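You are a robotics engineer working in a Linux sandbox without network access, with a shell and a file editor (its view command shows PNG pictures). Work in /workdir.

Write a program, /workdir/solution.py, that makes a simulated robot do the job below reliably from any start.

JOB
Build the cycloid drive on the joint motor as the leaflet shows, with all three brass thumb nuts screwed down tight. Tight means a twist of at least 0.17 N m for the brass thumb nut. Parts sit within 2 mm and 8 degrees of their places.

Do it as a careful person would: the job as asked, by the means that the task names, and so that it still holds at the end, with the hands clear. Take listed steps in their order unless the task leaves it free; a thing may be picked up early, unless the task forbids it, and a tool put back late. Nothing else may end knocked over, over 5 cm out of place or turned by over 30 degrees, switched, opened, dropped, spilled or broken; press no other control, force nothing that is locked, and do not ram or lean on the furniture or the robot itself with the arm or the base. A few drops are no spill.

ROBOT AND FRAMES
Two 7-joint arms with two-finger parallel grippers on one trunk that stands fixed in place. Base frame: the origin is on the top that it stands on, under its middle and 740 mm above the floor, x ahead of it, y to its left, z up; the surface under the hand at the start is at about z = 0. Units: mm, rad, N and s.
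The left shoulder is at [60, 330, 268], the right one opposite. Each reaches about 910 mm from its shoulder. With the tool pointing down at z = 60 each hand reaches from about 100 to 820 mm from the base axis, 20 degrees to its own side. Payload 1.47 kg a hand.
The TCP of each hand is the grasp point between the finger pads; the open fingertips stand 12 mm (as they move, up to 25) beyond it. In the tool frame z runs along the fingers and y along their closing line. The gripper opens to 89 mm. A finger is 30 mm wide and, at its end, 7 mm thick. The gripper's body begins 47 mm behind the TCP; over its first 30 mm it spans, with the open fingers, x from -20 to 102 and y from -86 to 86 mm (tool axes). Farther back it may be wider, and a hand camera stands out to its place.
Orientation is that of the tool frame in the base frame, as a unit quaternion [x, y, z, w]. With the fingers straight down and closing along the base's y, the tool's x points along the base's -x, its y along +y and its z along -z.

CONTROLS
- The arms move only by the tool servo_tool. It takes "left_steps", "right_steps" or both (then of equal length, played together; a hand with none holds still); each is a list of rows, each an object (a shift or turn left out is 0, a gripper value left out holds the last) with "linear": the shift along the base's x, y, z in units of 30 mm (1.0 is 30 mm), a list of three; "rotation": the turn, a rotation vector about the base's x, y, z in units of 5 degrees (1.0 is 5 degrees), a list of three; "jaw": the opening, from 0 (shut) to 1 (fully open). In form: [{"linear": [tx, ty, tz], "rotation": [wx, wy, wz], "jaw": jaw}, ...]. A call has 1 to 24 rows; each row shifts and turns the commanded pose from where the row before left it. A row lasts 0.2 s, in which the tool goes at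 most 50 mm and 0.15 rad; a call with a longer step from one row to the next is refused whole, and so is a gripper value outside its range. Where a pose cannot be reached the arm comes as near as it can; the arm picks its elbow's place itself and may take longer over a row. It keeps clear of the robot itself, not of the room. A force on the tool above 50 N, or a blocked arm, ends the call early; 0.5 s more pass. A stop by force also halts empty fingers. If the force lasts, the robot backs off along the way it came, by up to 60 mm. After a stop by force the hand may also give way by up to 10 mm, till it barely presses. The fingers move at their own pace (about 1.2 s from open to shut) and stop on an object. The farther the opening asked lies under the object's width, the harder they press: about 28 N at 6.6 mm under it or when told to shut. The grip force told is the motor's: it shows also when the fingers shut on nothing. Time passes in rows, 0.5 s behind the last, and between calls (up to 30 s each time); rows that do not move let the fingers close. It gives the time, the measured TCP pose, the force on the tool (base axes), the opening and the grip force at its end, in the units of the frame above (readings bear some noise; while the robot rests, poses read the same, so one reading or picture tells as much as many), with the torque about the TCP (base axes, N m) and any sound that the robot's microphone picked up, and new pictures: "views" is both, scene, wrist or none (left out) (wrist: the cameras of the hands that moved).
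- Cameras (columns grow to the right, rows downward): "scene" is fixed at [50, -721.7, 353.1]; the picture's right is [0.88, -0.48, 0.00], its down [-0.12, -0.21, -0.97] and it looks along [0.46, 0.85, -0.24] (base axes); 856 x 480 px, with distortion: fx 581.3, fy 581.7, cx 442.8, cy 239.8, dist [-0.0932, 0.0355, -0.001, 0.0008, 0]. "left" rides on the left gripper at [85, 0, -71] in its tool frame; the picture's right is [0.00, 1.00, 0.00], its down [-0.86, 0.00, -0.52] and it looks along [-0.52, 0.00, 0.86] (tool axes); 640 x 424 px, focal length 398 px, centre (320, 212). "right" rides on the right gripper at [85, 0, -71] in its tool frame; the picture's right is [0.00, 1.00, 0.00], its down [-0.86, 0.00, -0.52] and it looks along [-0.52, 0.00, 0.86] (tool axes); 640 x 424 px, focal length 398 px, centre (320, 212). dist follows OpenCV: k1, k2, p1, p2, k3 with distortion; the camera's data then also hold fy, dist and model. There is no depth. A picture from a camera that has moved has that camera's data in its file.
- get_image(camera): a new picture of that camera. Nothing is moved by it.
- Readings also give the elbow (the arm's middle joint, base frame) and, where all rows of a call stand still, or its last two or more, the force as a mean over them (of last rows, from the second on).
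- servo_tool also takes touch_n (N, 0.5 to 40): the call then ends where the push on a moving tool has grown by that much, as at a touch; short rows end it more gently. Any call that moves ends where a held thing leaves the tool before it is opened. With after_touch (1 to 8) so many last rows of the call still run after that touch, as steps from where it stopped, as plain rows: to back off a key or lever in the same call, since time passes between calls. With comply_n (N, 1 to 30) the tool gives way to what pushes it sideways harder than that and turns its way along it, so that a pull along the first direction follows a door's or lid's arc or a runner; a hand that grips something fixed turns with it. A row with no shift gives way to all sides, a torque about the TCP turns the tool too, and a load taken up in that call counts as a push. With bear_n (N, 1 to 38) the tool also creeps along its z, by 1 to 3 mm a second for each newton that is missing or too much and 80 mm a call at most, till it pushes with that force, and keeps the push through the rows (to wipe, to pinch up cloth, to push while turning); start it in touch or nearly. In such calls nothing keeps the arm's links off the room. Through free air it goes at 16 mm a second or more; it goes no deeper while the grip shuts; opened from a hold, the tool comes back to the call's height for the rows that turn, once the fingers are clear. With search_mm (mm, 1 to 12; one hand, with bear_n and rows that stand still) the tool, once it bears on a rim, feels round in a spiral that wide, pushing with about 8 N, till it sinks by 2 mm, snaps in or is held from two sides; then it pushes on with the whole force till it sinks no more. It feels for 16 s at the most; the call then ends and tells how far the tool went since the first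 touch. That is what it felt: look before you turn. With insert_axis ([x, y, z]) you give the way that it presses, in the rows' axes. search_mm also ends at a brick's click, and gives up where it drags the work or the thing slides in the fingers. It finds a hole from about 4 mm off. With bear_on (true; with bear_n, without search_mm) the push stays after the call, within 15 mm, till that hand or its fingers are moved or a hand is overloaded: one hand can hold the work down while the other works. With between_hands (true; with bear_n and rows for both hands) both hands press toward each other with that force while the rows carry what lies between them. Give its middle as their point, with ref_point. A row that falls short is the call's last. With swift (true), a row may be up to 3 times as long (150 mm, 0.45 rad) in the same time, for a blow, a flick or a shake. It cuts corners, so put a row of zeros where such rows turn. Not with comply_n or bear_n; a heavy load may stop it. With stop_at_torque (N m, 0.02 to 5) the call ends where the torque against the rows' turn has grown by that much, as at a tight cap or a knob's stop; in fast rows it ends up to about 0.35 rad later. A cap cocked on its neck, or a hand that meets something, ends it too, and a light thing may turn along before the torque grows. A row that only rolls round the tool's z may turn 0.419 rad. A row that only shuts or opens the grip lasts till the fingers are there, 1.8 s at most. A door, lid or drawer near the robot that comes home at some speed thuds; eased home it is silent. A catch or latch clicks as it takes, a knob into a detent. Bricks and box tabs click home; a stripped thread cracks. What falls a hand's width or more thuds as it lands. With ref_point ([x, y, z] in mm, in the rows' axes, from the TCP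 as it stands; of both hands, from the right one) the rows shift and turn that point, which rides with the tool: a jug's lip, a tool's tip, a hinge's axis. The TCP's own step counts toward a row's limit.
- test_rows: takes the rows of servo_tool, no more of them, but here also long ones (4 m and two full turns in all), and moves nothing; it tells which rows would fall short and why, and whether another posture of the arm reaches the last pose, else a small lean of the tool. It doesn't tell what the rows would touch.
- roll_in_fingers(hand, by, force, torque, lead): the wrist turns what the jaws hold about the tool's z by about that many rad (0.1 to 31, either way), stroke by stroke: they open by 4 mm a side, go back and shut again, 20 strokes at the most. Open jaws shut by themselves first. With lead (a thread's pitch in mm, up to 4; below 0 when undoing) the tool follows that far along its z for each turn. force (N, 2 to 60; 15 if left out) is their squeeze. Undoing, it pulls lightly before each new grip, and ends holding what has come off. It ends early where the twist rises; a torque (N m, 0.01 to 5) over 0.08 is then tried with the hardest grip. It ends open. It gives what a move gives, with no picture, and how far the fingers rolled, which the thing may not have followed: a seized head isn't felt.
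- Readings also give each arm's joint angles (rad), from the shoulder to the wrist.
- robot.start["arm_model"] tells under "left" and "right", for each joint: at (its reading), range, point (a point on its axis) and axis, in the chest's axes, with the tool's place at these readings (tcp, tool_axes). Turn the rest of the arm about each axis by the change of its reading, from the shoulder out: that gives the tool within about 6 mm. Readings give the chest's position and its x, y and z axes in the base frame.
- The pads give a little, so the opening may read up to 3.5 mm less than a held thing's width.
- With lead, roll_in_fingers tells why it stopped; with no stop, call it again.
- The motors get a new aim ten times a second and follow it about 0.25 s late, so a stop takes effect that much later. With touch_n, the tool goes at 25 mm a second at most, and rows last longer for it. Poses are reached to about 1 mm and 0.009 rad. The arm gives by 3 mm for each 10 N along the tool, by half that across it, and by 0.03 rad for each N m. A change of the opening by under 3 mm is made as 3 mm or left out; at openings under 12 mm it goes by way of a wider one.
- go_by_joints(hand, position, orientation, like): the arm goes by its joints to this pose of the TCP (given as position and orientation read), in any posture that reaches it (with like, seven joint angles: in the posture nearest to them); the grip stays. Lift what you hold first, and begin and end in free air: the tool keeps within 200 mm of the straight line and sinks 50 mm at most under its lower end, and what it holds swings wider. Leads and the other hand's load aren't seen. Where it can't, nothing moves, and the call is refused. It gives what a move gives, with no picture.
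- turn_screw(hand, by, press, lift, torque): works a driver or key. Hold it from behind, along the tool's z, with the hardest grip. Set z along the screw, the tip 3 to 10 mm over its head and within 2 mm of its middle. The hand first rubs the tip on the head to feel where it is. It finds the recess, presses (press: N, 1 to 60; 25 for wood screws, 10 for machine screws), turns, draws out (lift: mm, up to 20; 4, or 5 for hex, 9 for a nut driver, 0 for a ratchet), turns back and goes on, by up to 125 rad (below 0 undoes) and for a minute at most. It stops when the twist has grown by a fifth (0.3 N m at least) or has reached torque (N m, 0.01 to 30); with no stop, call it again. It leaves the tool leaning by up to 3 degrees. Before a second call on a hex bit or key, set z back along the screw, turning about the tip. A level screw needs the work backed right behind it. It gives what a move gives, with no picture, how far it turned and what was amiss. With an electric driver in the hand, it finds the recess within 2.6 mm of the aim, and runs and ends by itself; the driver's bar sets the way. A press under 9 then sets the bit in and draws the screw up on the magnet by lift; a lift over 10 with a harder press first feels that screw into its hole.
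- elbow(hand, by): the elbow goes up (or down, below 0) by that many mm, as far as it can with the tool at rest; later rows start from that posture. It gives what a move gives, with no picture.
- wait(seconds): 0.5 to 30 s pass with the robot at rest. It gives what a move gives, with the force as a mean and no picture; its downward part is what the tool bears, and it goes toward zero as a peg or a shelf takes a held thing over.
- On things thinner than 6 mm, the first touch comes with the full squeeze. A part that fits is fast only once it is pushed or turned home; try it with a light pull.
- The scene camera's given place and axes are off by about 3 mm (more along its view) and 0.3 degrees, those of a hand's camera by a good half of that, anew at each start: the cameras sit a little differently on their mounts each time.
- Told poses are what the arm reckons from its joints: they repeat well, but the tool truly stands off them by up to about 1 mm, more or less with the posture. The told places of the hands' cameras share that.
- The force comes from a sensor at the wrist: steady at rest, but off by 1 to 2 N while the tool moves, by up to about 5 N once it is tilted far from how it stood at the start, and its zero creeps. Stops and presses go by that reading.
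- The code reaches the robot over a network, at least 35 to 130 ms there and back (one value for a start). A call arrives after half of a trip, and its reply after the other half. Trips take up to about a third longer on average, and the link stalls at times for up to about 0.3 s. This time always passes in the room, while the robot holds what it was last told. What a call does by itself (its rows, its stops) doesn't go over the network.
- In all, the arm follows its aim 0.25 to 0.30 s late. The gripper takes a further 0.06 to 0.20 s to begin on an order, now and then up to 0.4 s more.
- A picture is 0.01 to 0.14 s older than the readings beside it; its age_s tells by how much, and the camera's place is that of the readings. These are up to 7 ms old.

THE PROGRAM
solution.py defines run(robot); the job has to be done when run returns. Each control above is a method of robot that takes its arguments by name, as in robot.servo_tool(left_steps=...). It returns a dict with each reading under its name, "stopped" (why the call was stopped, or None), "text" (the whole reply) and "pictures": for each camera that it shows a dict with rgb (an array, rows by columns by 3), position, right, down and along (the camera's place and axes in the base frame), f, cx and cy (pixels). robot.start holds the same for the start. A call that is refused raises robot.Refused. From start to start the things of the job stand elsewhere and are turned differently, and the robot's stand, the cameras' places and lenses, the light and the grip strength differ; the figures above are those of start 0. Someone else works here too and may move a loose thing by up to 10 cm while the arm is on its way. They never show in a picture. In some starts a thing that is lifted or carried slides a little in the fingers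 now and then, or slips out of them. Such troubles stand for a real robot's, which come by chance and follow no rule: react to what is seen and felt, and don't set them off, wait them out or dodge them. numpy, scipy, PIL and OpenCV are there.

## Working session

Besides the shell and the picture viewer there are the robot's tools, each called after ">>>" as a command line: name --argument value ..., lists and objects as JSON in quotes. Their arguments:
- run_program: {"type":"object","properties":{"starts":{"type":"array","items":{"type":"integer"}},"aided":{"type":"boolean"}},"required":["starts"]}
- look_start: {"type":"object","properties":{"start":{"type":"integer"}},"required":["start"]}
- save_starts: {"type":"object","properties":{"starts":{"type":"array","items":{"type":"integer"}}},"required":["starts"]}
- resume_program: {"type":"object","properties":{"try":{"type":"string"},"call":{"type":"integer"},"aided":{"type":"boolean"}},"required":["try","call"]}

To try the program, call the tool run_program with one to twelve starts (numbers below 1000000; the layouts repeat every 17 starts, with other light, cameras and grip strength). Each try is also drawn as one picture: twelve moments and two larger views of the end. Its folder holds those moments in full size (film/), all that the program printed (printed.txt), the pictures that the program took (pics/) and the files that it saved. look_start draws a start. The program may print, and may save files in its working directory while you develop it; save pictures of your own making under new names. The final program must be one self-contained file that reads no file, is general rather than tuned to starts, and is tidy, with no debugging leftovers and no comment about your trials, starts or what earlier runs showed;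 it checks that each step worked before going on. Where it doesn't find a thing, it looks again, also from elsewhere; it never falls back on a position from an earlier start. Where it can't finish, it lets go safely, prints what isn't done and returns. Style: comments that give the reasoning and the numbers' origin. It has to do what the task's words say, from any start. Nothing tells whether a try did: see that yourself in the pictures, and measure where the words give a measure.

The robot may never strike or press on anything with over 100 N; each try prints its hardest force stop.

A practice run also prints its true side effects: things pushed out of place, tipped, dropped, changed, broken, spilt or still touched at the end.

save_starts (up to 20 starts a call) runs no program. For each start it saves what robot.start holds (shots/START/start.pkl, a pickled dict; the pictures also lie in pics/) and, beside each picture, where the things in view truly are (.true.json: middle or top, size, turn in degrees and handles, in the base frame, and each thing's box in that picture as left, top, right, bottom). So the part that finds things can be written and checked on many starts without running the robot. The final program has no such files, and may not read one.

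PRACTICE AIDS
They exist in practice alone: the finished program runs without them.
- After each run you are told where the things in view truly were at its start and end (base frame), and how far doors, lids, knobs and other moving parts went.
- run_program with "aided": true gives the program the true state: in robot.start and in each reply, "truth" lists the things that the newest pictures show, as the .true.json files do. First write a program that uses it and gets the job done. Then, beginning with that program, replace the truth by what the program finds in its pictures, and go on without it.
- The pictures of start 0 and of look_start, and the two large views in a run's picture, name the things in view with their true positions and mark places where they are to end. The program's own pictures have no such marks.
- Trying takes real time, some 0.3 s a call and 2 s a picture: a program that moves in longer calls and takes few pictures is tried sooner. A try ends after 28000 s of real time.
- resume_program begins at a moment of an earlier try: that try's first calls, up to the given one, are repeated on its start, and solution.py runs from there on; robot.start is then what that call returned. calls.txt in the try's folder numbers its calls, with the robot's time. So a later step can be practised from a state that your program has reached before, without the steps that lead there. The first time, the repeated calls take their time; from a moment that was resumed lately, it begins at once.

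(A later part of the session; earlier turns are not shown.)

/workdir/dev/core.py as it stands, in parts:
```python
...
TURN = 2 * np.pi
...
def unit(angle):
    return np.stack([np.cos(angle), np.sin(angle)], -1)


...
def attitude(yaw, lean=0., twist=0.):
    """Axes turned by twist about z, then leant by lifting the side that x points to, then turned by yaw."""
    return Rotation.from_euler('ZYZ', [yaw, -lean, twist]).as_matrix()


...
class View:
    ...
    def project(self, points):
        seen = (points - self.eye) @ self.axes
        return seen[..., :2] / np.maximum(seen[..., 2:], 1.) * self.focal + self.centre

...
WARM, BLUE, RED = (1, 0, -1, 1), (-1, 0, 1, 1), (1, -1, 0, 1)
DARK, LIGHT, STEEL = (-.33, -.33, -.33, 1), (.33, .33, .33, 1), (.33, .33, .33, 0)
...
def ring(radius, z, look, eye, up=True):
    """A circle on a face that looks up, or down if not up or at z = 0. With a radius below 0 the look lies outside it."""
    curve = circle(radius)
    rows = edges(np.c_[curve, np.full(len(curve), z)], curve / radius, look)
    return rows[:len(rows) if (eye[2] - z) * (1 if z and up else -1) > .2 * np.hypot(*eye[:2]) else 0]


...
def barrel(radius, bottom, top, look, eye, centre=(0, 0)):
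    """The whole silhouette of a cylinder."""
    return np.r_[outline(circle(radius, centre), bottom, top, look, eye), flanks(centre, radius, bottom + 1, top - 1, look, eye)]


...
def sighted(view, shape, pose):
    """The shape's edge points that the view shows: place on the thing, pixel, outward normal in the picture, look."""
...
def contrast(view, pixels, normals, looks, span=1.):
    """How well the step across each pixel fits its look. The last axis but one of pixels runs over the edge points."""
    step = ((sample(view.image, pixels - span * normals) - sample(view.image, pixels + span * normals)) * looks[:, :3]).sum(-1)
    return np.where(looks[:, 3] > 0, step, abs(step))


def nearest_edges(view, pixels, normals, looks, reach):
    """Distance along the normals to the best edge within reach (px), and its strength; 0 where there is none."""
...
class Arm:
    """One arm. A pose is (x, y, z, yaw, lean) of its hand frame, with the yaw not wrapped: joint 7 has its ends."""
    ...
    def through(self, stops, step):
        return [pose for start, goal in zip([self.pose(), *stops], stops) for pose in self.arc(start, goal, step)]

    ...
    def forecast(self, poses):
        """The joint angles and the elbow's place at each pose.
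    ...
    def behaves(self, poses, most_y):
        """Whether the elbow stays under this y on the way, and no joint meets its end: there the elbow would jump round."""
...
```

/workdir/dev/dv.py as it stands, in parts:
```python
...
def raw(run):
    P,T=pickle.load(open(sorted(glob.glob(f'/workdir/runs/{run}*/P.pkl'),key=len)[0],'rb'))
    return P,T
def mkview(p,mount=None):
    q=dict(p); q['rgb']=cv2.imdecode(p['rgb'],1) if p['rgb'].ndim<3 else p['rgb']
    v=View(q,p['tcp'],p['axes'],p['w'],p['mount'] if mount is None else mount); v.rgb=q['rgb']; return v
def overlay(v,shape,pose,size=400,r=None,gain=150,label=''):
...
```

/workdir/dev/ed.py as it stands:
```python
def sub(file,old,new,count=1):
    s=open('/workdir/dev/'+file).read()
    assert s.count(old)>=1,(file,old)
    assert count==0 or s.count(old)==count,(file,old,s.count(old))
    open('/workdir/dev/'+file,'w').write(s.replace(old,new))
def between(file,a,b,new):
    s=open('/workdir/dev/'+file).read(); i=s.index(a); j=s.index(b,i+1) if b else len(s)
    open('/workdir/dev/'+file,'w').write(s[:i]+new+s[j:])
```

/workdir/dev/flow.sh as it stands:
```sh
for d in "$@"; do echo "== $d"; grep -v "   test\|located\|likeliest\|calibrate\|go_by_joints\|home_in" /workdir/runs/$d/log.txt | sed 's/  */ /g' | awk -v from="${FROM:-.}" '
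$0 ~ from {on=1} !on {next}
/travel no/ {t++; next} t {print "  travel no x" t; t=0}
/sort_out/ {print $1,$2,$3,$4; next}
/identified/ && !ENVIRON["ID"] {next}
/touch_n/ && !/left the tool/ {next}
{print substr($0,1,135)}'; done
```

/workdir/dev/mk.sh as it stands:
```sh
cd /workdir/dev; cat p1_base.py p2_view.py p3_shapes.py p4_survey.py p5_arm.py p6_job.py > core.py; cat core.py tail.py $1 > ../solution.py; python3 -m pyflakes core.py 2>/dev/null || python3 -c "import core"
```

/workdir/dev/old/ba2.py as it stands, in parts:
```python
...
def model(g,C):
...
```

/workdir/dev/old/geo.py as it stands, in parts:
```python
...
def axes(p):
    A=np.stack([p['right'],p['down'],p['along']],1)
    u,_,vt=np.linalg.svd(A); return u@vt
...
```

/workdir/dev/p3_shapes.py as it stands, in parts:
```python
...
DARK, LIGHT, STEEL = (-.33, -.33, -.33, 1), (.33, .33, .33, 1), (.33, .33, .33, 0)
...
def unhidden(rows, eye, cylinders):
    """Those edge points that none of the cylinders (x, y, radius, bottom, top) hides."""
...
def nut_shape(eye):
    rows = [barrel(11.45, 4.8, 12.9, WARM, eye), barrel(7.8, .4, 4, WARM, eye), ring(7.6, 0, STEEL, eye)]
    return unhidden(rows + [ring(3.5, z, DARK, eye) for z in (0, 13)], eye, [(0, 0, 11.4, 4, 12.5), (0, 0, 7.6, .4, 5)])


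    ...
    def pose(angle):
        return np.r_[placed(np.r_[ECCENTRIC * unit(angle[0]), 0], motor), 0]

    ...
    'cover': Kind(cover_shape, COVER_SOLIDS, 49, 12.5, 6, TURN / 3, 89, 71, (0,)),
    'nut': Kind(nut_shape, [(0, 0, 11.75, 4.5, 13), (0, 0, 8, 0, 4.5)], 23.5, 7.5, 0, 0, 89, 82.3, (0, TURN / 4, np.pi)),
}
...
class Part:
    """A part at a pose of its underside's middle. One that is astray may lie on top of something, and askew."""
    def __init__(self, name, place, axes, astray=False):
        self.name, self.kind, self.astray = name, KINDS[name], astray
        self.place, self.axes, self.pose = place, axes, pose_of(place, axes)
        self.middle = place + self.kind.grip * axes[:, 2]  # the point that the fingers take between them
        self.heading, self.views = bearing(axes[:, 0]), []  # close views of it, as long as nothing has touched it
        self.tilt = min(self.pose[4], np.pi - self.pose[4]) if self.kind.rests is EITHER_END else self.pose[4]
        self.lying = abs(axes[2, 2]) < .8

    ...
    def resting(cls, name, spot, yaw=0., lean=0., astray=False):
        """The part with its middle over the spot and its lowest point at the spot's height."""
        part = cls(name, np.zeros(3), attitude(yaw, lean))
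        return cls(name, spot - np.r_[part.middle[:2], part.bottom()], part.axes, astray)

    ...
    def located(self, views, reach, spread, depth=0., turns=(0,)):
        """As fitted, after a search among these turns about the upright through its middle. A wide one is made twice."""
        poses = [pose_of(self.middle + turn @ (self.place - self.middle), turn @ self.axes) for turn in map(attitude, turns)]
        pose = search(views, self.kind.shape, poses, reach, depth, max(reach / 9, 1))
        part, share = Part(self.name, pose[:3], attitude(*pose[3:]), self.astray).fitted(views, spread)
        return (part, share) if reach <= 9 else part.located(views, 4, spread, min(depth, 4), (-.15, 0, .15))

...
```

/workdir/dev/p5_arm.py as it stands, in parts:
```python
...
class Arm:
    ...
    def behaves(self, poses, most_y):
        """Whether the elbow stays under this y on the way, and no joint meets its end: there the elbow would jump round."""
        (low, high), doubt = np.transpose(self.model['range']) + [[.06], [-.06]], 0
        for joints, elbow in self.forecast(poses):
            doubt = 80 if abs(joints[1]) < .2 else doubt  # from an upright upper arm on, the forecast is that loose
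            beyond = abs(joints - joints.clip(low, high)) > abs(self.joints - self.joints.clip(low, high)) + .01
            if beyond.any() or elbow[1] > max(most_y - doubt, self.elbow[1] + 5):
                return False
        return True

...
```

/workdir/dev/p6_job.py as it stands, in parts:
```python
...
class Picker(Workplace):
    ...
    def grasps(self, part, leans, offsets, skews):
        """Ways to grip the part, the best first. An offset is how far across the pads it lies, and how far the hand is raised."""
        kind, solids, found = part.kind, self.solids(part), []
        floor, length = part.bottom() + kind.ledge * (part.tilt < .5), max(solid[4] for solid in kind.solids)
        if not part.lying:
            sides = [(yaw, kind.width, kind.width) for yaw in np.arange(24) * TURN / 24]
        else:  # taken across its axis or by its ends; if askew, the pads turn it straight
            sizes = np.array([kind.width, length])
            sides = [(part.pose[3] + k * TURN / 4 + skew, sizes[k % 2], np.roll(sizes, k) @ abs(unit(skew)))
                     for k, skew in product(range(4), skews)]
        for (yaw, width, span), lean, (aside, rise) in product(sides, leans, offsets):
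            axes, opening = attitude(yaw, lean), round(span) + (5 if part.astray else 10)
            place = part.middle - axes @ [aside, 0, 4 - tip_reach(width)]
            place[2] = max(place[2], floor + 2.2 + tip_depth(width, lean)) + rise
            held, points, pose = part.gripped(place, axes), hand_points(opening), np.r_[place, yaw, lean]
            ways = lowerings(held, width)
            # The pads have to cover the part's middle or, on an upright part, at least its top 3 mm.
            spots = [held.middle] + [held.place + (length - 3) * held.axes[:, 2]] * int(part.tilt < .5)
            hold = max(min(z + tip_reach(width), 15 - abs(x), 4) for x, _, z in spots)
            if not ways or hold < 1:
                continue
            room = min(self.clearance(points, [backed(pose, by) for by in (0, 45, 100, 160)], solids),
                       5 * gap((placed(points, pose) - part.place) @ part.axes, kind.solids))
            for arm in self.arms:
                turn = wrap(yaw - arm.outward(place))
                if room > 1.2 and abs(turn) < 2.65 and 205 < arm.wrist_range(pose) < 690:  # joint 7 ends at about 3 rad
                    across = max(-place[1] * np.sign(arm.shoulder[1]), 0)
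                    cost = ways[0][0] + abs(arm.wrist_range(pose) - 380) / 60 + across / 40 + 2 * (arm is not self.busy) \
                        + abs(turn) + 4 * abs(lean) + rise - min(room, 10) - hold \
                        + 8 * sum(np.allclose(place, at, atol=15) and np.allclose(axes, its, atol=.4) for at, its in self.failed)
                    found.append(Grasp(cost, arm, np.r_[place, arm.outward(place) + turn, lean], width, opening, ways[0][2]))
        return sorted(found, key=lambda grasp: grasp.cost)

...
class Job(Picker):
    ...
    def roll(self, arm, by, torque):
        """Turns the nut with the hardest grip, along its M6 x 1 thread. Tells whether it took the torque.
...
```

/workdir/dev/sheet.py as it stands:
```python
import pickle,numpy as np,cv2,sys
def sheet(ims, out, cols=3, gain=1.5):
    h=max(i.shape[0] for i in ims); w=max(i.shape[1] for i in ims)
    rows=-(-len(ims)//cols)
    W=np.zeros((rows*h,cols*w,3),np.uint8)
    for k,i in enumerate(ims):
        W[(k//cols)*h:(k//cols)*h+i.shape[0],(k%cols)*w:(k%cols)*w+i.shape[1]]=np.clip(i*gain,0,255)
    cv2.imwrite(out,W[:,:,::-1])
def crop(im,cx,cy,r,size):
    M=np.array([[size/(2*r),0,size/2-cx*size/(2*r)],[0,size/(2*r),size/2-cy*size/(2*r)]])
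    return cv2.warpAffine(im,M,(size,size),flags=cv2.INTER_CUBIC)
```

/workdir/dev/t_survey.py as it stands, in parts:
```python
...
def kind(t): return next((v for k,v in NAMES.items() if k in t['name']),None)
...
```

```bash
cd /workdir/dev; python3 - <<'E'
from dv import *
P,T=raw('039_start58')
ims=[]
for n in (672,675,707,710,931,934,882,885):
    if n not in P: print('no',n); continue
    p=P[n]; v=mkview(p)
    best={}
    for name,p0,p1,sh,hand in p['fits']:
        k=round(p1[4],1)
        if sh>best.get(k,(0,))[0]: best[k]=(sh,p1)
    print(n,{k:(round(b[0],2),b[1][:3]) for k,b in best.items()})
    for k in (0,3.1):
        if k in best: ims.append(overlay(v,nut_shape,best[k][1],260,label=f'{n} {k} {best[k][0]:.2f}'))
sheet(ims,'/workdir/pics/s.png',4,1)
E
```

```text
672 {np.float64(0.0): (np.float64(0.86), array([501.15, 192.29,  -0.01])), np.float64(1.6): (np.float64(0.59), array([501.33, 200.65,  11.74])), np.float64(3.1): (np.float64(0.71), array([500.5 , 193.33,  13.  ]))}
675 {np.float64(0.0): (np.float64(0.69), array([501.35, 192.42,   0.03])), np.float64(1.6): (np.float64(0.41), array([503.18, 182.92,  11.73])), np.float64(3.1): (np.float64(0.69), array([500.87, 193.32,  12.96]))}
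707 {np.float64(0.0): (np.float64(0.84), array([455.71, 160.9 ,  -0.01])), np.float64(1.6): (np.float64(0.54), array([459.66, 151.84,  11.75])), np.float64(3.1): (np.float64(0.69), array([454.4 , 161.27,  12.99]))}
710 {np.float64(0.0): (np.float64(0.65), array([455.9 , 160.81,  -0.11])), np.float64(1.6): (np.float64(0.41), array([465.41, 161.1 ,  11.72])), np.float64(3.1): (np.float64(0.66), array([454.96, 161.04,  12.83]))}
931 {np.float64(0.0): (np.float64(0.85), array([280.18, 308.38,  -0.01])), np.float64(1.6): (np.float64(0.55), array([272.48, 304.27,  11.74])), np.float64(3.1): (np.float64(0.76), array([279.26, 307.46,  12.99]))}
934 {np.float64(0.0): (np.float64(0.67), array([280.14, 308.48,   0.01])), np.float64(1.6): (np.float64(0.39), array([288.73, 312.63,  11.75])), np.float64(3.1): (np.float64(0.72), array([279.35, 307.78,  12.91]))}
882 {np.float64(0.0): (np.float64(0.85), array([464.18, 286.35,   0.01])), np.float64(1.6): (np.float64(0.47), array([469.88, 294.12,  11.74])), np.float64(3.1): (np.float64(0.32), array([460.49, 286.55,  13.02]))}
885 {np.float64(0.0): (np.float64(0.89), array([464.77, 286.59,  -0.19])), np.float64(1.6): (np.float64(0.35), array([472.93, 286.32,  11.83])), np.float64(3.1): (np.float64(0.36), array([461.74, 286.51,  13.04]))}
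```

View /workdir/pics/s.png

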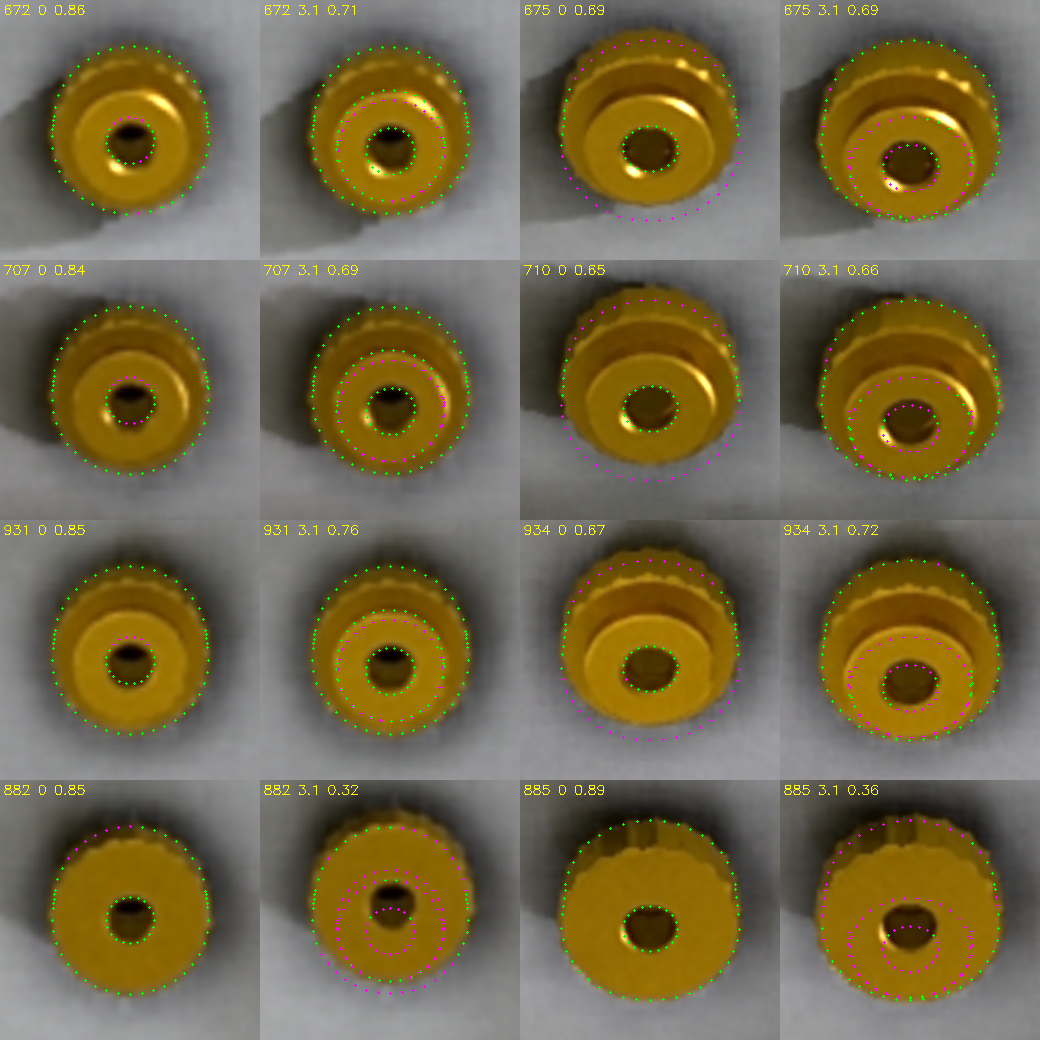

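```bash
cd /workdir/dev; cat > t_nutflip.py <<'E'
from dv import *
P,T=raw('039_start58')
for n,at in ((672,(500.5,193.33)),(675,(500.87,193.32)),(710,(454.96,161.04)),(934,(279.35,307.78))):
    v=mkview(P[n]); pose=np.r_[at,13,0,np.pi,0]
    out=[]
    for r in np.arange(6.4,9.6,.3):
        sh=lambda eye,r=r: ring(r,0,STEEL,eye)
        pts,px,nn,looks=sighted(v,sh,pose); c=contrast(v,px,nn,looks)
        s,st=nearest_edges(v,px,nn,looks,2)
        out.append(f'{r:.1f}:{c.mean():.3f}/{((st>.04)&(abs(s)<1.2)).mean():.2f}')
    print(n,*out)
E
python3 t_nutflip.py
cat > t_fold.py <<'E'
from dv import *
S=pickle.load(open('/workdir/shots/7/start.pkl','rb'))
class R: start=S
a=Arm(R,'left'); print(np.array(a.model['range']))
a.joints=np.array([-0.39,-0.73,0.67,3.06,0.61,0.81,0.48]); a.place=np.array([279.9,307.8,45.1]); a.axes=attitude(.79); a.yaw=.79; a.aim=a.place,a.axes; a.elbow=np.array([-81,237,513.])
way=a.through([np.r_[279.9,307.8,45.1,.79,0],np.r_[330,270,50,.5,0],np.r_[380,200,120,0,0]],26)
for p,(j,e) in zip(way,a.forecast(way)): print(p,j,e)
print(a.behaves(way,596))
E
python3 t_fold.py
```

```text
672 6.4:0.013/0.00 6.7:0.027/0.07 7.0:0.065/0.24 7.3:0.108/0.27 7.6:0.138/0.35 7.9:0.116/0.52 8.2:0.093/0.72 8.5:0.156/0.73 8.8:0.190/0.59 9.1:0.181/0.59 9.4:0.132/0.51
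675 6.4:0.009/0.00 6.7:0.010/0.00 7.0:0.010/0.00 7.3:0.040/0.07 7.6:0.112/0.26 7.9:0.175/0.26 8.2:0.172/0.50 8.5:0.132/0.73 8.8:0.217/0.76 9.1:0.214/0.56 9.4:0.150/0.40
710 6.4:0.007/0.00 6.7:0.009/0.00 7.0:0.013/0.03 7.3:0.026/0.13 7.6:0.079/0.42 7.9:0.137/0.52 8.2:0.147/0.47 8.5:0.120/0.58 8.8:0.152/0.50 9.1:0.179/0.56 9.4:0.137/0.46
934 6.4:0.009/0.00 6.7:0.009/0.04 7.0:0.014/0.00 7.3:0.018/0.03 7.6:0.027/0.26 7.9:0.062/0.32 8.2:0.079/0.38 8.5:0.070/0.48 8.8:0.108/0.65 9.1:0.133/0.56 9.4:0.102/0.51
[[-3.05  3.05]
 [-2.02  2.06]
 [-3.05  3.05]
 [-0.05  3.16]
 [-3.05  3.05]
 [-1.66  3.11]
 [-3.05  3.05]]
[279.9  307.8   45.1    0.79   0.  ] [-0.09 -0.41  0.29  3.09  0.25  0.49  0.74] [-79.93 237.09 513.83]
[297.2  296.58  46.73   0.69   0.  ] [-0.03 -0.49  0.2   3.11  0.2   0.52  0.76] [ -7.98 309.07 557.09]
[313.93 283.97  48.37   0.6    0.  ] [-0.14 -0.43  0.41  3.06  0.36  0.51  0.61] [-31.73 316.35 550.9 ]
[330.  270.   50.    0.5   0. ] [-0.16 -0.43  0.41  3.04  0.34  0.52  0.61] [-15.22 298.45 554.32]
[341.17 257.57  64.     0.4    0.  ] [-0.16 -0.35  0.43  2.98  0.31  0.5   0.57] [-13.42 296.72 554.6 ]
[351.8  244.34  78.     0.3    0.  ] [-0.16 -0.35  0.43  2.98  0.3   0.5   0.57] [  7.7  299.57 559.5 ]
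[361.84 230.31  92.     0.2    0.  ] [-0.16 -0.29  0.45  2.92  0.26  0.49  0.54] [  7.32 299.31 559.41]
[371.25 215.52 106.     0.1    0.  ] [-0.16 -0.29  0.45  2.92  0.26  0.5   0.54] [ 26.24 301.61 562.43]
[380. 200. 120.   0.   0.] [-0.14 -0.3   0.44  2.87  0.24  0.56  0.48] [ 26.13 301.48 562.4 ]
False
```

```bash
cd /workdir/dev; cat > t_nutlist.py <<'E'
import pickle,glob,numpy as np
out=[]
for f in sorted(glob.glob('/workdir/runs/0[23]*/P.pkl')):
    try: P,T=pickle.load(open(f,'rb'))
    except Exception as e: continue
    for n,p in P.items():
        if not isinstance(p,dict) or not p.get('truth') or not p.get('fits'): continue
        if p['fits'][0][0]!='nut': continue
        c=p['fits'][0][1][:3]
        if p['fits'][0][4]: continue
        t=min([t for t in p['truth'] if 'nut' in t['name']],key=lambda t:np.linalg.norm(t['centre']-c),default=None)
        if t and np.linalg.norm(t['centre']-c)<25 and t.get('tilt',0)>20: out.append((f.split('/')[3],n,t['centre'],t['tilt']))
for o in out: print(*o)
E
python3 t_nutlist.py
```

```text
039_start53 658 [488.0, 6.0, 7.0] 180
039_start53 661 [488.0, 6.0, 7.0] 180
039_start58 672 [500.0, 194.0, 7.0] 180
039_start58 675 [500.0, 194.0, 7.0] 180
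039_start58 707 [454.0, 162.0, 7.0] 180
039_start58 710 [454.0, 162.0, 7.0] 180
039_start58 746 [453.0, 162.0, 7.0] 180
039_start58 749 [453.0, 162.0, 7.0] 180
039_start58 781 [454.0, 166.0, 7.0] 180
039_start58 784 [454.0, 166.0, 7.0] 180
039_start58 818 [451.0, 162.0, 7.0] 180
039_start58 821 [451.0, 162.0, 7.0] 180
039_start58 851 [453.0, 163.0, 7.0] 180
039_start58 854 [453.0, 163.0, 7.0] 180
039_start58 876 [394.0, 131.0, 91.0] 135
039_start58 931 [279.0, 308.0, 7.0] 180
039_start58 934 [279.0, 308.0, 7.0] 180
```

```bash
cd /workdir/dev; grep -h "DROPPED nut\|identified nut\|approach nut\|BUILT False nut\|set_aside nut" ../runs/039_start53/log.txt | sed 's/  */ /g' | cut -c1-150 | head -30; for r in ../runs/03[3-9]*; do python3 - $r <<'E'
import pickle,sys,os
f=sys.argv[1]+'/P.pkl'
if os.path.exists(f):
    try: P,T=pickle.load(open(f,'rb'))
    except Exception: sys.exit()
    x=[(t['n'],t['centre'],t['tilt']) for t in T if 'nut' in t['name'] and t.get('tilt',0)>20]
    if x: print(sys.argv[1][8:],x[:2],x[-1])
E
done; ls ../shots | head -30; ls ../runs/000* 2>/dev/null | head; ls /workdir/pics | head -50
```

```text
[583 847] approach nut [458. 46. 7.5] tilt 0.00 yaw 0.00 left [458. 46. 28.6 -0.52 0. ] cost -10.1 elbow [ 64.1 178. 524.2] swing -121
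[585 848] identified nut [457.22 45.9 7.5 ] tilt 0.00 yaw -0.00 share 0.93
[588 851] identified nut [457.83 45.59 7.25] tilt 0.00 yaw -0.00 share 0.90
[599 865] DROPPED nut [437.3 39.4 136.3] 1
[632 913] approach nut [220. 114. 7.5] tilt 0.00 yaw 0.00 left [220. 114. 28.6 -1.05 0. ] cost -10.0 elbow [-189.1 230. 397.1] swing -260
[634 914] identified nut [220.52 113.33 7.49] tilt 0.00 yaw 0.00 share 0.88
[637 917] identified nut [220.56 112.86 7.22] tilt 0.00 yaw 0.00 share 0.89
[654 964] BUILT False nut
[656 966] approach nut [490. 6. 7.5] tilt 0.00 yaw 0.00 left [490. 6. 28.6 -1.05 0. ] cost -11.0 elbow [ 99.1 153. 503.9] swing -118
[658 967] identified nut [489.18 4.75 7.49] tilt 0.00 yaw 0.00 share 0.85
[661 970] identified nut [489.25 4.69 7.47] tilt 0.00 yaw 0.00 share 0.67
[672 984] DROPPED nut [407.2 33.3 147. ] 1
[705 1034] approach nut [516. -18. 7.5] tilt 0.00 yaw 0.00 right [516. -18. 28.6 3.14 0. ] cost -6.6 elbow [ 171.8 -247.9 531. ] swing 4
[707 1035] identified nut [515.83 -17.34 7.5 ] tilt 0.00 yaw 0.00 share 0.93
[710 1038] identified nut [515.89 -17.51 7.58] tilt 0.00 yaw -0.00 share 0.96
[731 1089] BUILT False nut
039_start53 [(598, [450.0, 31.0, 122.0], 49), (665, [488.0, 6.0, 7.0], 180)] (672, [522.0, -9.0, 10.0], 47)
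039_start58 [(678, [500.0, 194.0, 7.0], 180), (679, [500.0, 193.0, 7.0], 180)] (944, [279.0, 308.0, 7.0], 180)
0
1
10
11
12
13
14
15
16
2
3
4
5
6
7
8
9
a.png
ba.png
layouts.png
leaf0.png
leaf1.png
leaf2.png
motor.png
parts.png
rect.png
rights.png
s.png
scenes0.png
scenes1.png
scenes2.png
```

```bash
cd /workdir/dev; cat > t_nutflip.py <<'E'
from dv import *
ims=[]
P,T=raw('039_start58')
for n,at in ((672,(500.5,193.33)),(675,(500.87,193.32)),(934,(279.35,307.78))):
    v=mkview(P[n]); pose=np.r_[at,13,0,np.pi,0]
    ims.append(overlay(v,lambda eye:np.r_[ring(8.8,0,STEEL,eye),ring(3.5,0,DARK,eye),barrel(11.45,4.8,12.9,WARM,eye)],pose,480))
for n in (692,876,696):
    if n not in P: continue
    p=P[n]; v=mkview(p); t=min([t for t in p['truth'] if 'nut' in t['name']],key=lambda t:np.linalg.norm(t['centre']-p['tcp']))
    c=v.project(np.array([t['centre']]))[0]
    ims.append(np.ascontiguousarray(np.clip(crop(v.image.astype('f4'),c[0],c[1],55,480)*150,0,255).astype(np.uint8)))
sheet(ims,'/workdir/pics/s.png',3,1)
E
python3 t_nutflip.py
```

```text
(no output)
```

View /workdir/pics/s.png

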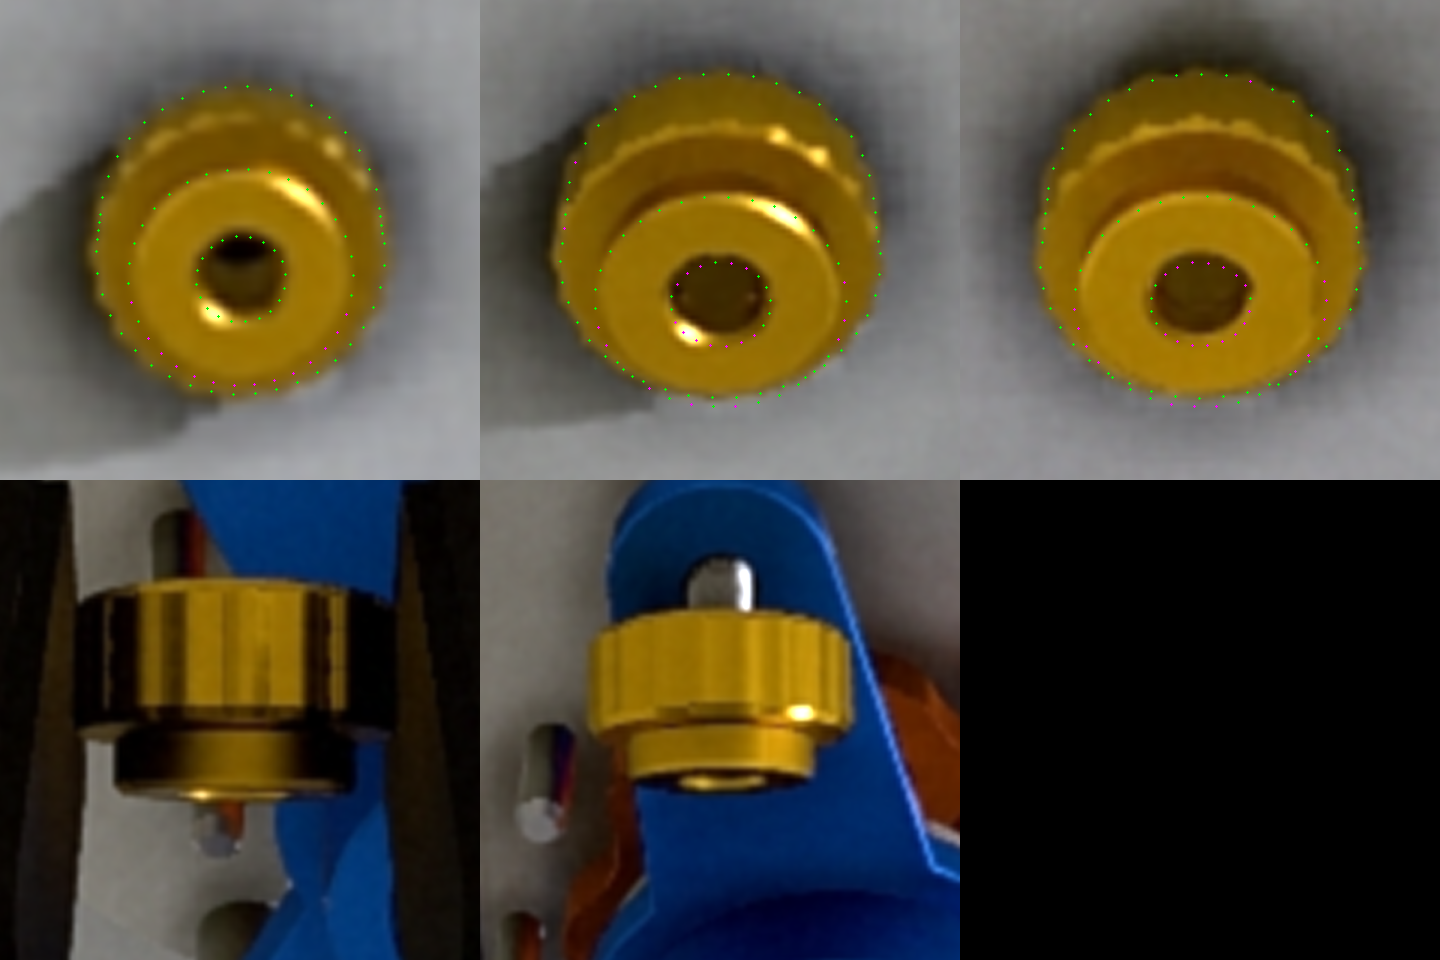

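```bash
cd /workdir/dev; python3 - <<'E'
from ed import *
sub('p3_shapes.py',"barrel(7.8, .4, 4, WARM, eye), ring(7.6, 0, STEEL, eye)]","barrel(8.4, .5, 4, WARM, eye), ring(8.4, 0, STEEL, eye)]")
sub('p3_shapes.py',"(0, 0, 7.6, .4, 5)])","(0, 0, 8.2, .5, 5)])")
sub('p3_shapes.py',"(0, 0, 8, 0, 4.5)]","(0, 0, 8.5, 0, 4.5)]")
E
sh mk.sh; cat > t_nutflip2.py <<'E'
from dv import *
def test(run,pairs):
    P,T=raw(run)
    for a,b in pairs:
        views=[mkview(P[a]),mkview(P[b])]; at=P[a]['fits'][0][1][:2]
        out=[]
        for vs,reach in ((views[:1],9),(views,4)):
            r=[Part.resting('nut',np.r_[at,0],0,lean).located(vs,9,(3,3,.4,0,.1))[1] for lean in (0,np.pi)]
            out.append(np.array(r))
        print(run,a,*out)
test('039_start58',[(672,675),(707,710),(746,749),(781,784),(931,934),(882,885)])
test('039_start53',[(585,588),(634,637),(658,661),(707,710)])
E
python3 t_nutflip2.py
```

```text
039_start58 672 [0.86 0.75] [0.69 0.76]
039_start58 707 [0.84 0.69] [0.65 0.65]
039_start58 746 [0.84 0.69] [0.67 0.74]
039_start58 781 [0.81 0.7 ] [0.61 0.67]
039_start58 931 [0.85 0.72] [0.67 0.71]
039_start58 882 [0.85 0.34] [0.89 0.44]
039_start53 585 [0.93 0.37] [0.89 0.49]
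039_start53 634 [0.88 0.34] [0.89 0.43]
039_start53 658 [0.85 0.7 ] [0.67 0.67]
039_start53 707 [0.93 0.37] [0.96 0.4 ]
```

```bash
cd /workdir/dev; python3 - <<'E'
from ed import *
between('p3_shapes.py',"def nut_shape","def bearing_shape",'''def nut_shape(eye):
    """Against the knurled head behind it, the collar shows only by the near half of its rim."""
    head, rim = (0, 0, 11.4, 4, 12.5), ring(8.4, 0, LIGHT, eye)
    rows = [barrel(11.45, 4.8, 12.9, WARM, eye), unhidden([barrel(8.4, .5, 4, WARM, eye)], -eye, [head]), rim[rim[:, :2] @ eye[:2] > 0]]
    return unhidden(rows + [ring(3.5, z, DARK, eye) for z in (0, 13)], eye, [head, (0, 0, 8.2, .5, 5)])


''')
E
sh mk.sh; python3 t_nutflip2.py
```

```text
039_start58 672 [0.86 0.94] [0.69 0.9 ]
039_start58 707 [0.84 0.94] [0.65 0.77]
039_start58 746 [0.84 0.94] [0.67 0.91]
039_start58 781 [0.81 0.94] [0.61 0.76]
039_start58 931 [0.85 0.94] [0.67 0.88]
039_start58 882 [0.85 0.52] [0.89 0.55]
039_start53 585 [0.93 0.58] [0.89 0.58]
039_start53 634 [0.88 0.56] [0.89 0.56]
039_start53 658 [0.85 0.94] [0.67 0.84]
039_start53 707 [0.93 0.59] [0.96 0.37]
```

```bash
cd /workdir/dev; FROM="DROPPED disc" ID=1 sh flow.sh 039_start52 | head -50; python3 - <<'E'
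import pickle
P,T=pickle.load(open('../runs/039_start52/P.pkl','rb'))
for t in T:
    if 'disc' in t['name']: print(t['n'],t['centre'],t['yaw'],t.get('tilt'),end=' | ')
E
```

```text
== 039_start52
[166 254] DROPPED disc [335.7 28.5 119. ] 0
[166 254] travel RAISED Missed()
[195 290] sort_out 15/15
[198 306] approach disc [ 426. -108. 14.] tilt 0.00 yaw 0.00 right [ 426. -108. 35.3 1.83 0. ] cost -9.9 elbow [ 79.1 -316.9 565. ] swi
[200 307] identified disc [ 432.99 -112.38 14.08] tilt 0.00 yaw 0.35 share 0.45
[203 310] identified disc [ 434. -112.76 14.09] tilt 0.00 yaw 0.37 share 0.27
[204 312] examine RAISED Missed()
[233 349] sort_out 14/15
[260 388] sort_out 15/15
[263 410] approach disc [432. -98. 14.] tilt 0.00 yaw 0.00 right [432. -98. 35.3 1.57 0. ] cost -10.0 elbow [ 88.8 -312. 563.9] swing 0
[265 411] identified disc [ 432.06 -106.01 14. ] tilt 0.00 yaw 0.04 share 0.23
[266 413] examine RAISED Missed()
[295 448] sort_out 14/15
[323 488] sort_out 14/15
[341 527] identified disc* [ 431.23 -107.3 25.21] tilt 0.24 yaw 0.34 share 0.70
[341 527] identified disc* [421.44 -89.81 10.11] tilt 0.05 yaw 0.39 share 0.18
[341 527] identified disc* [438.11 -85.43 23.96] tilt 0.07 yaw -0.04 share 0.21
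[341 527] hunt disc* [ 431.23 -107.3 25.21] tilt 0.24 yaw 0.34
[347 570] approach disc* [ 431.23 -107.3 25.21] tilt 0.24 yaw 0.34 right [431.23 -93.8 46.31 1.57 0. ] cost -5.2 elbow [ 86. -310.9 564
[349 571] identified disc* [ 431.02 -106.87 29.3 ] tilt 0.17 yaw 0.36 share 0.81
[352 575] identified disc* [ 431.74 -106.71 29.92] tilt 0.15 yaw 0.34 share 0.71
[359 585] pick None
[362 596] approach disc* [ 431.74 -106.71 29.92] tilt 0.15 yaw 0.34 right [428.83 -95.84 51.02 -1.31 0. ] cost -7.5 elbow [ 78. -311. 5
[364 597] identified disc* [ 431.36 -106.07 23.22] tilt 0.21 yaw 0.34 share 0.77
[367 602] identified disc* [ 431.71 -106.19 25.98] tilt 0.27 yaw 0.33 share 0.77
[374 612] pick None
[376 621] approach disc* [ 431.71 -106.19 25.98] tilt 0.27 yaw 0.33 right [438.46 -94.5 50.08 1.05 0. ] cost -5.0 elbow [ 88.1 -308.9 5
[378 622] identified disc* [ 436.19 -106.16 27.52] tilt 0.24 yaw 0.39 share 0.81
[381 627] identified disc* [ 436.48 -105.39 30.31] tilt 0.24 yaw 0.39 share 0.69
[387 636] pick None
[389 643] approach disc* [ 436.48 -105.39 30.31] tilt 0.24 yaw 0.39 right [429.73 -93.7 51.41 2.09 0. ] cost -5.8 elbow [ 80.9 -312. 56
[391 644] identified disc* [ 437.54 -107.58 27.7 ] tilt 0.11 yaw 0.38 share 0.80
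[394 648] identified disc* [ 437.51 -106.52 29.12] tilt 0.18 yaw 0.37 share 0.68
[400 658] pick None
[403 671] approach disc* [ 437.51 -106.52 29.12] tilt 0.18 yaw 0.37 right [440.42 -95.65 50.22 -1.83 0. ] cost -6.5 elbow [ 87.1 -307.9
[405 672] identified disc* [ 437.43 -105.77 26.49] tilt 0.25 yaw 0.36 share 0.78
[408 677] identified disc* [ 437.49 -105.74 26.07] tilt 0.26 yaw 0.36 share 0.78
[414 686] pick None
[417 699] approach disc* [ 437.49 -105.74 26.07] tilt 0.26 yaw 0.36 right [437.49 -94.49 47.17 1.57 0. ] cost 0.3 elbow [ 89. -309. 564
[419 700] identified disc* [ 436.61 -108.43 25.71] tilt 0.11 yaw 0.38 share 0.81
[422 704] identified disc* [ 436.66 -106.31 29.36] tilt 0.18 yaw 0.38 share 0.70
[428 714] pick None
[430 723] approach disc* [ 436.66 -106.31 29.36] tilt 0.18 yaw 0.38 right [ 426.92 -100.68 53.46 -0.52 0. ] cost -5.4 elbow [ 71.8 -312
[432 724] identified disc* [ 436.88 -105.53 24.34] tilt 0.24 yaw 0.36 share 0.80
[435 728] identified disc* [ 437.28 -105.8 25.81] tilt 0.26 yaw 0.36 share 0.78
[441 738] pick None
[443 745] approach disc* [ 437.28 -105.8 25.81] tilt 0.26 yaw 0.36 right [434.95 -97.1 49.91 -1.31 0. ] cost 2.9 elbow [ 82.1 -308. 564
[445 746] identified disc* [441.18 -98.66 21.88] tilt 0.19 yaw 0.36 share 0.79
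[448 750] identified disc* [441.38 -99.56 25.46] tilt 0.22 yaw 0.36 share 0.78
160 [347.0, -124.0, 9.0] -70.0 0 | 164 [347.0, -124.0, 25.0] -70.0 0 | 165 [342.0, -7.0, 104.0] -44.0 0 | 166 [404.0, -109.0, 17.0] 77.0 161 | 167 [434.0, -118.0, 14.0] 51.0 159 | 370 [430.0, -111.0, 13.0] 44.0 165 | 371 [430.0, -111.0, 13.0] 45.0 163 | 372 [436.0, -111.0, 13.0] 46.0 165 | 373 [435.0, -111.0, 13.0] 46.0 164 | 437 [435.0, -111.0, 13.0] 46.0 165 | 438 [435.0, -111.0, 13.0] 46.0 166 | 502 [439.0, -104.0, 12.0] 46.0 167 | 440 [438.0, -104.0, 13.0] 47.0 166 | 
```

```bash
cd /workdir/dev; python3 - <<'E'
from ed import *
# elbow joint: its end is covered by the fold model and by test_rows
sub('p5_arm.py',"""        (low, high), doubt = np.transpose(self.model['range']) + [[.06], [-.06]], 0
""","""        (low, high), doubt = np.transpose(self.model['range']) + [[.06], [-.06]], 0
        high[3] = np.inf  # the elbow's own joint is kept from its end by the raising
""")
# hub by its flange
sub('p3_shapes.py',"""        self.middle = place + self.kind.grip * axes[:, 2]  # the point that the fingers take between them
""","""        # A toppled hub is taken across its flange, which would be in the way of fingers on its stem.
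        self.width, grip = (54, 18.5) if name == 'hub' and self.pose[4] > .6 else (self.kind.width, self.kind.grip)
        self.middle = place + grip * axes[:, 2]  # the point that the fingers take between them
""")
sub('p6_job.py',"[(yaw, kind.width, kind.width) for yaw in","[(yaw, part.width, part.width) for yaw in")
sub('p6_job.py',"""            sizes = np.array([kind.width, length])
            sides = [(part.pose[3] + k * TURN / 4 + skew, sizes[k % 2], np.roll(sizes, k) @ abs(unit(skew)))
                     for k, skew in product(range(4), skews)]""","""            sizes = np.array([part.width, length])
            sides = [(part.pose[3] + k * TURN / 4 + skew, sizes[k % 2], np.roll(sizes, k) @ abs(unit(skew)))
                     for k, skew in product((0, 2) if part.name == 'hub' else range(4), skews)]""")
sub('p6_job.py',"spots = [held.middle] + [held.place","spots = [(part.middle - place) @ axes] + [held.place")
sub('p6_job.py',"+ abs(turn) + 4 * abs(lean) + rise - min(room, 10) - hold","+ abs(turn) + 4 * abs(lean) + .4 * abs(aside) + rise - min(room, 10) - hold")
E
cat > t_hub.py <<'E'
from dv import *
import glob
for run in ('039_start51','039_start54','039_start55','039_start56','039_start57','039_start58','038_start50'):
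    P,T=raw(run)
    for n,p in P.items():
        if not p.get('fits') or p['fits'][0][0]!='hub' or p['fits'][0][4]: continue
        t=[t for t in p['truth'] or [] if 'hub' in t['name']]
        if t and t[0]['tilt']>20: print(run,n,t[0]['centre'],t[0]['tilt'],t[0]['yaw'],'first guess',p['fits'][0][1][:4],len(p['fits']),'z',p['tcp'][2].round())
E
sh mk.sh; python3 t_hub.py | cut -c1-150 | head -40
```

```text
039_start51 302 [225.0, -175.0, 22.0] 118 82.0 first guess [498.99  14.42  -0.01  -0.72] 14 z 218.0
039_start51 305 [225.0, -175.0, 22.0] 118 82.0 first guess [486.03  -0.77  33.7   -1.78] 7 z 83.0
039_start51 330 [225.0, -175.0, 22.0] 118 82.0 first guess [ 248.53 -169.55   -4.14   -1.52] 28 z 330.0
039_start51 338 [225.0, -175.0, 22.0] 118 82.0 first guess [363.38 432.38  -3.57  -2.07] 14 z 340.0
039_start51 380 [225.0, -175.0, 22.0] 118 82.0 first guess [352.69  25.35  55.01  -0.64] 28 z 195.0
039_start51 388 [225.0, -175.0, 22.0] 118 82.0 first guess [ 204.26 -168.05   33.33    2.83] 14 z 193.0
039_start51 391 [225.0, -175.0, 22.0] 118 82.0 first guess [ 203.95 -167.93   32.55    2.83] 7 z 81.0
039_start54 303 [327.0, -85.0, 22.0] 118 25.0 first guess [159.64 342.17   0.88  -2.95] 14 z 329.0
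039_start54 310 [327.0, -85.0, 22.0] 118 25.0 first guess [571.02 -94.89   6.39  -0.88] 14 z 340.0
039_start54 330 [327.0, -85.0, 22.0] 118 25.0 first guess [341.     9.01  47.55   0.19] 28 z 194.0
039_start54 338 [327.0, -85.0, 22.0] 118 25.0 first guess [327.59 -85.09  -2.48   0.53] 14 z 194.0
039_start54 346 [327.0, -85.0, 22.0] 118 25.0 first guess [ 321.67 -106.75   36.74   -1.79] 14 z 197.0
039_start54 349 [327.0, -85.0, 22.0] 118 25.0 first guess [ 321.71 -105.84   34.41   -1.79] 7 z 83.0
039_start54 359 [330.0, -86.0, 22.0] 118 21.0 first guess [ 326.94 -104.35   26.26   -1.79] 14 z 198.0
039_start54 362 [330.0, -86.0, 22.0] 118 21.0 first guess [ 326.55 -106.6    32.95   -1.71] 7 z 80.0
039_start55 365 [283.0, -149.0, 22.0] 118 16.0 first guess [385.32  66.87  -3.11   0.11] 14 z 330.0
039_start55 378 [283.0, -149.0, 22.0] 118 16.0 first guess [ 285.95 -147.62    2.05   -2.63] 28 z 330.0
039_start55 400 [283.0, -149.0, 22.0] 118 16.0 first guess [340.87  36.44  64.17   0.24] 28 z 195.0
039_start55 409 [283.0, -149.0, 22.0] 118 16.0 first guess [ 296.38 -168.44   27.5    -0.99] 14 z 197.0
039_start55 412 [283.0, -149.0, 22.0] 118 16.0 first guess [ 297.13 -169.34   25.07   -0.98] 7 z 74.0
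039_start56 276 [260.0, 343.0, 22.0] 118 33.0 first guess [511.21 -17.2   -0.01   1.51] 14 z 217.0
039_start56 279 [260.0, 343.0, 22.0] 118 33.0 first guess [493.91 -11.65  33.67   2.89] 7 z 83.0
039_start56 293 [260.0, 343.0, 22.0] 118 33.0 first guess [262.7  347.31  -5.58  -0.63] 28 z 330.0
039_start56 341 [260.0, 343.0, 22.0] 118 33.0 first guess [393.93  33.3   -4.65  -2.24] 14 z 195.0
039_start56 349 [260.0, 343.0, 22.0] 118 33.0 first guess [334.62  -7.66  47.82  -2.93] 14 z 195.0
039_start56 353 [260.0, 343.0, 22.0] 118 33.0 first guess [351.46 -23.15  40.22  -0.98] 14 z 195.0
039_start56 393 [260.0, 343.0, 22.0] 118 33.0 first guess [263.44 346.28  -3.01   0.31] 28 z 330.0
039_start56 406 [260.0, 343.0, 22.0] 118 33.0 first guess [248.9  118.59   2.9    1.35] 14 z 329.0
039_start56 422 [260.0, 343.0, 22.0] 118 33.0 first guess [334.98  -8.73  46.45  -2.1 ] 28 z 195.0
039_start57 369 [337.0, -81.0, 22.0] 118 -89.0 first guess [388.3   59.26   8.9   -2.71] 14 z 330.0
039_start57 400 [337.0, -81.0, 22.0] 118 -89.0 first guess [324.14  11.29  53.25  -2.22] 28 z 195.0
039_start57 404 [337.0, -81.0, 22.0] 118 -89.0 first guess [337.8  -83.86  -2.43   1.53] 28 z 195.0
039_start57 440 [337.0, -81.0, 22.0] 118 -89.0 first guess [580.58 303.03  -4.62   0.64] 14 z 340.0
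039_start57 470 [337.0, -81.0, 22.0] 118 -89.0 first guess [339.54   8.61  47.3    0.12] 28 z 195.0
039_start57 478 [337.0, -81.0, 22.0] 118 -89.0 first guess [334.06 -73.    -2.04   0.57] 28 z 195.0
039_start57 518 [337.0, -81.0, 22.0] 118 -89.0 first guess [401.2   74.89   2.46  -1.49] 14 z 330.0
039_start57 541 [337.0, -81.0, 22.0] 118 -89.0 first guess [334.17   8.61  40.23  -2.03] 14 z 195.0
039_start57 553 [337.0, -81.0, 22.0] 118 -89.0 first guess [343.71   8.84  56.48  -1.89] 42 z 195.0
039_start58 282 [456.0, 90.0, 22.0] 118 -136.0 first guess [455.34  88.68   0.02   0.35] 14 z 217.0
039_start58 285 [456.0, 90.0, 22.0] 118 -136.0 first guess [449.92  68.15  33.63  -1.9 ] 7 z 83.0
```

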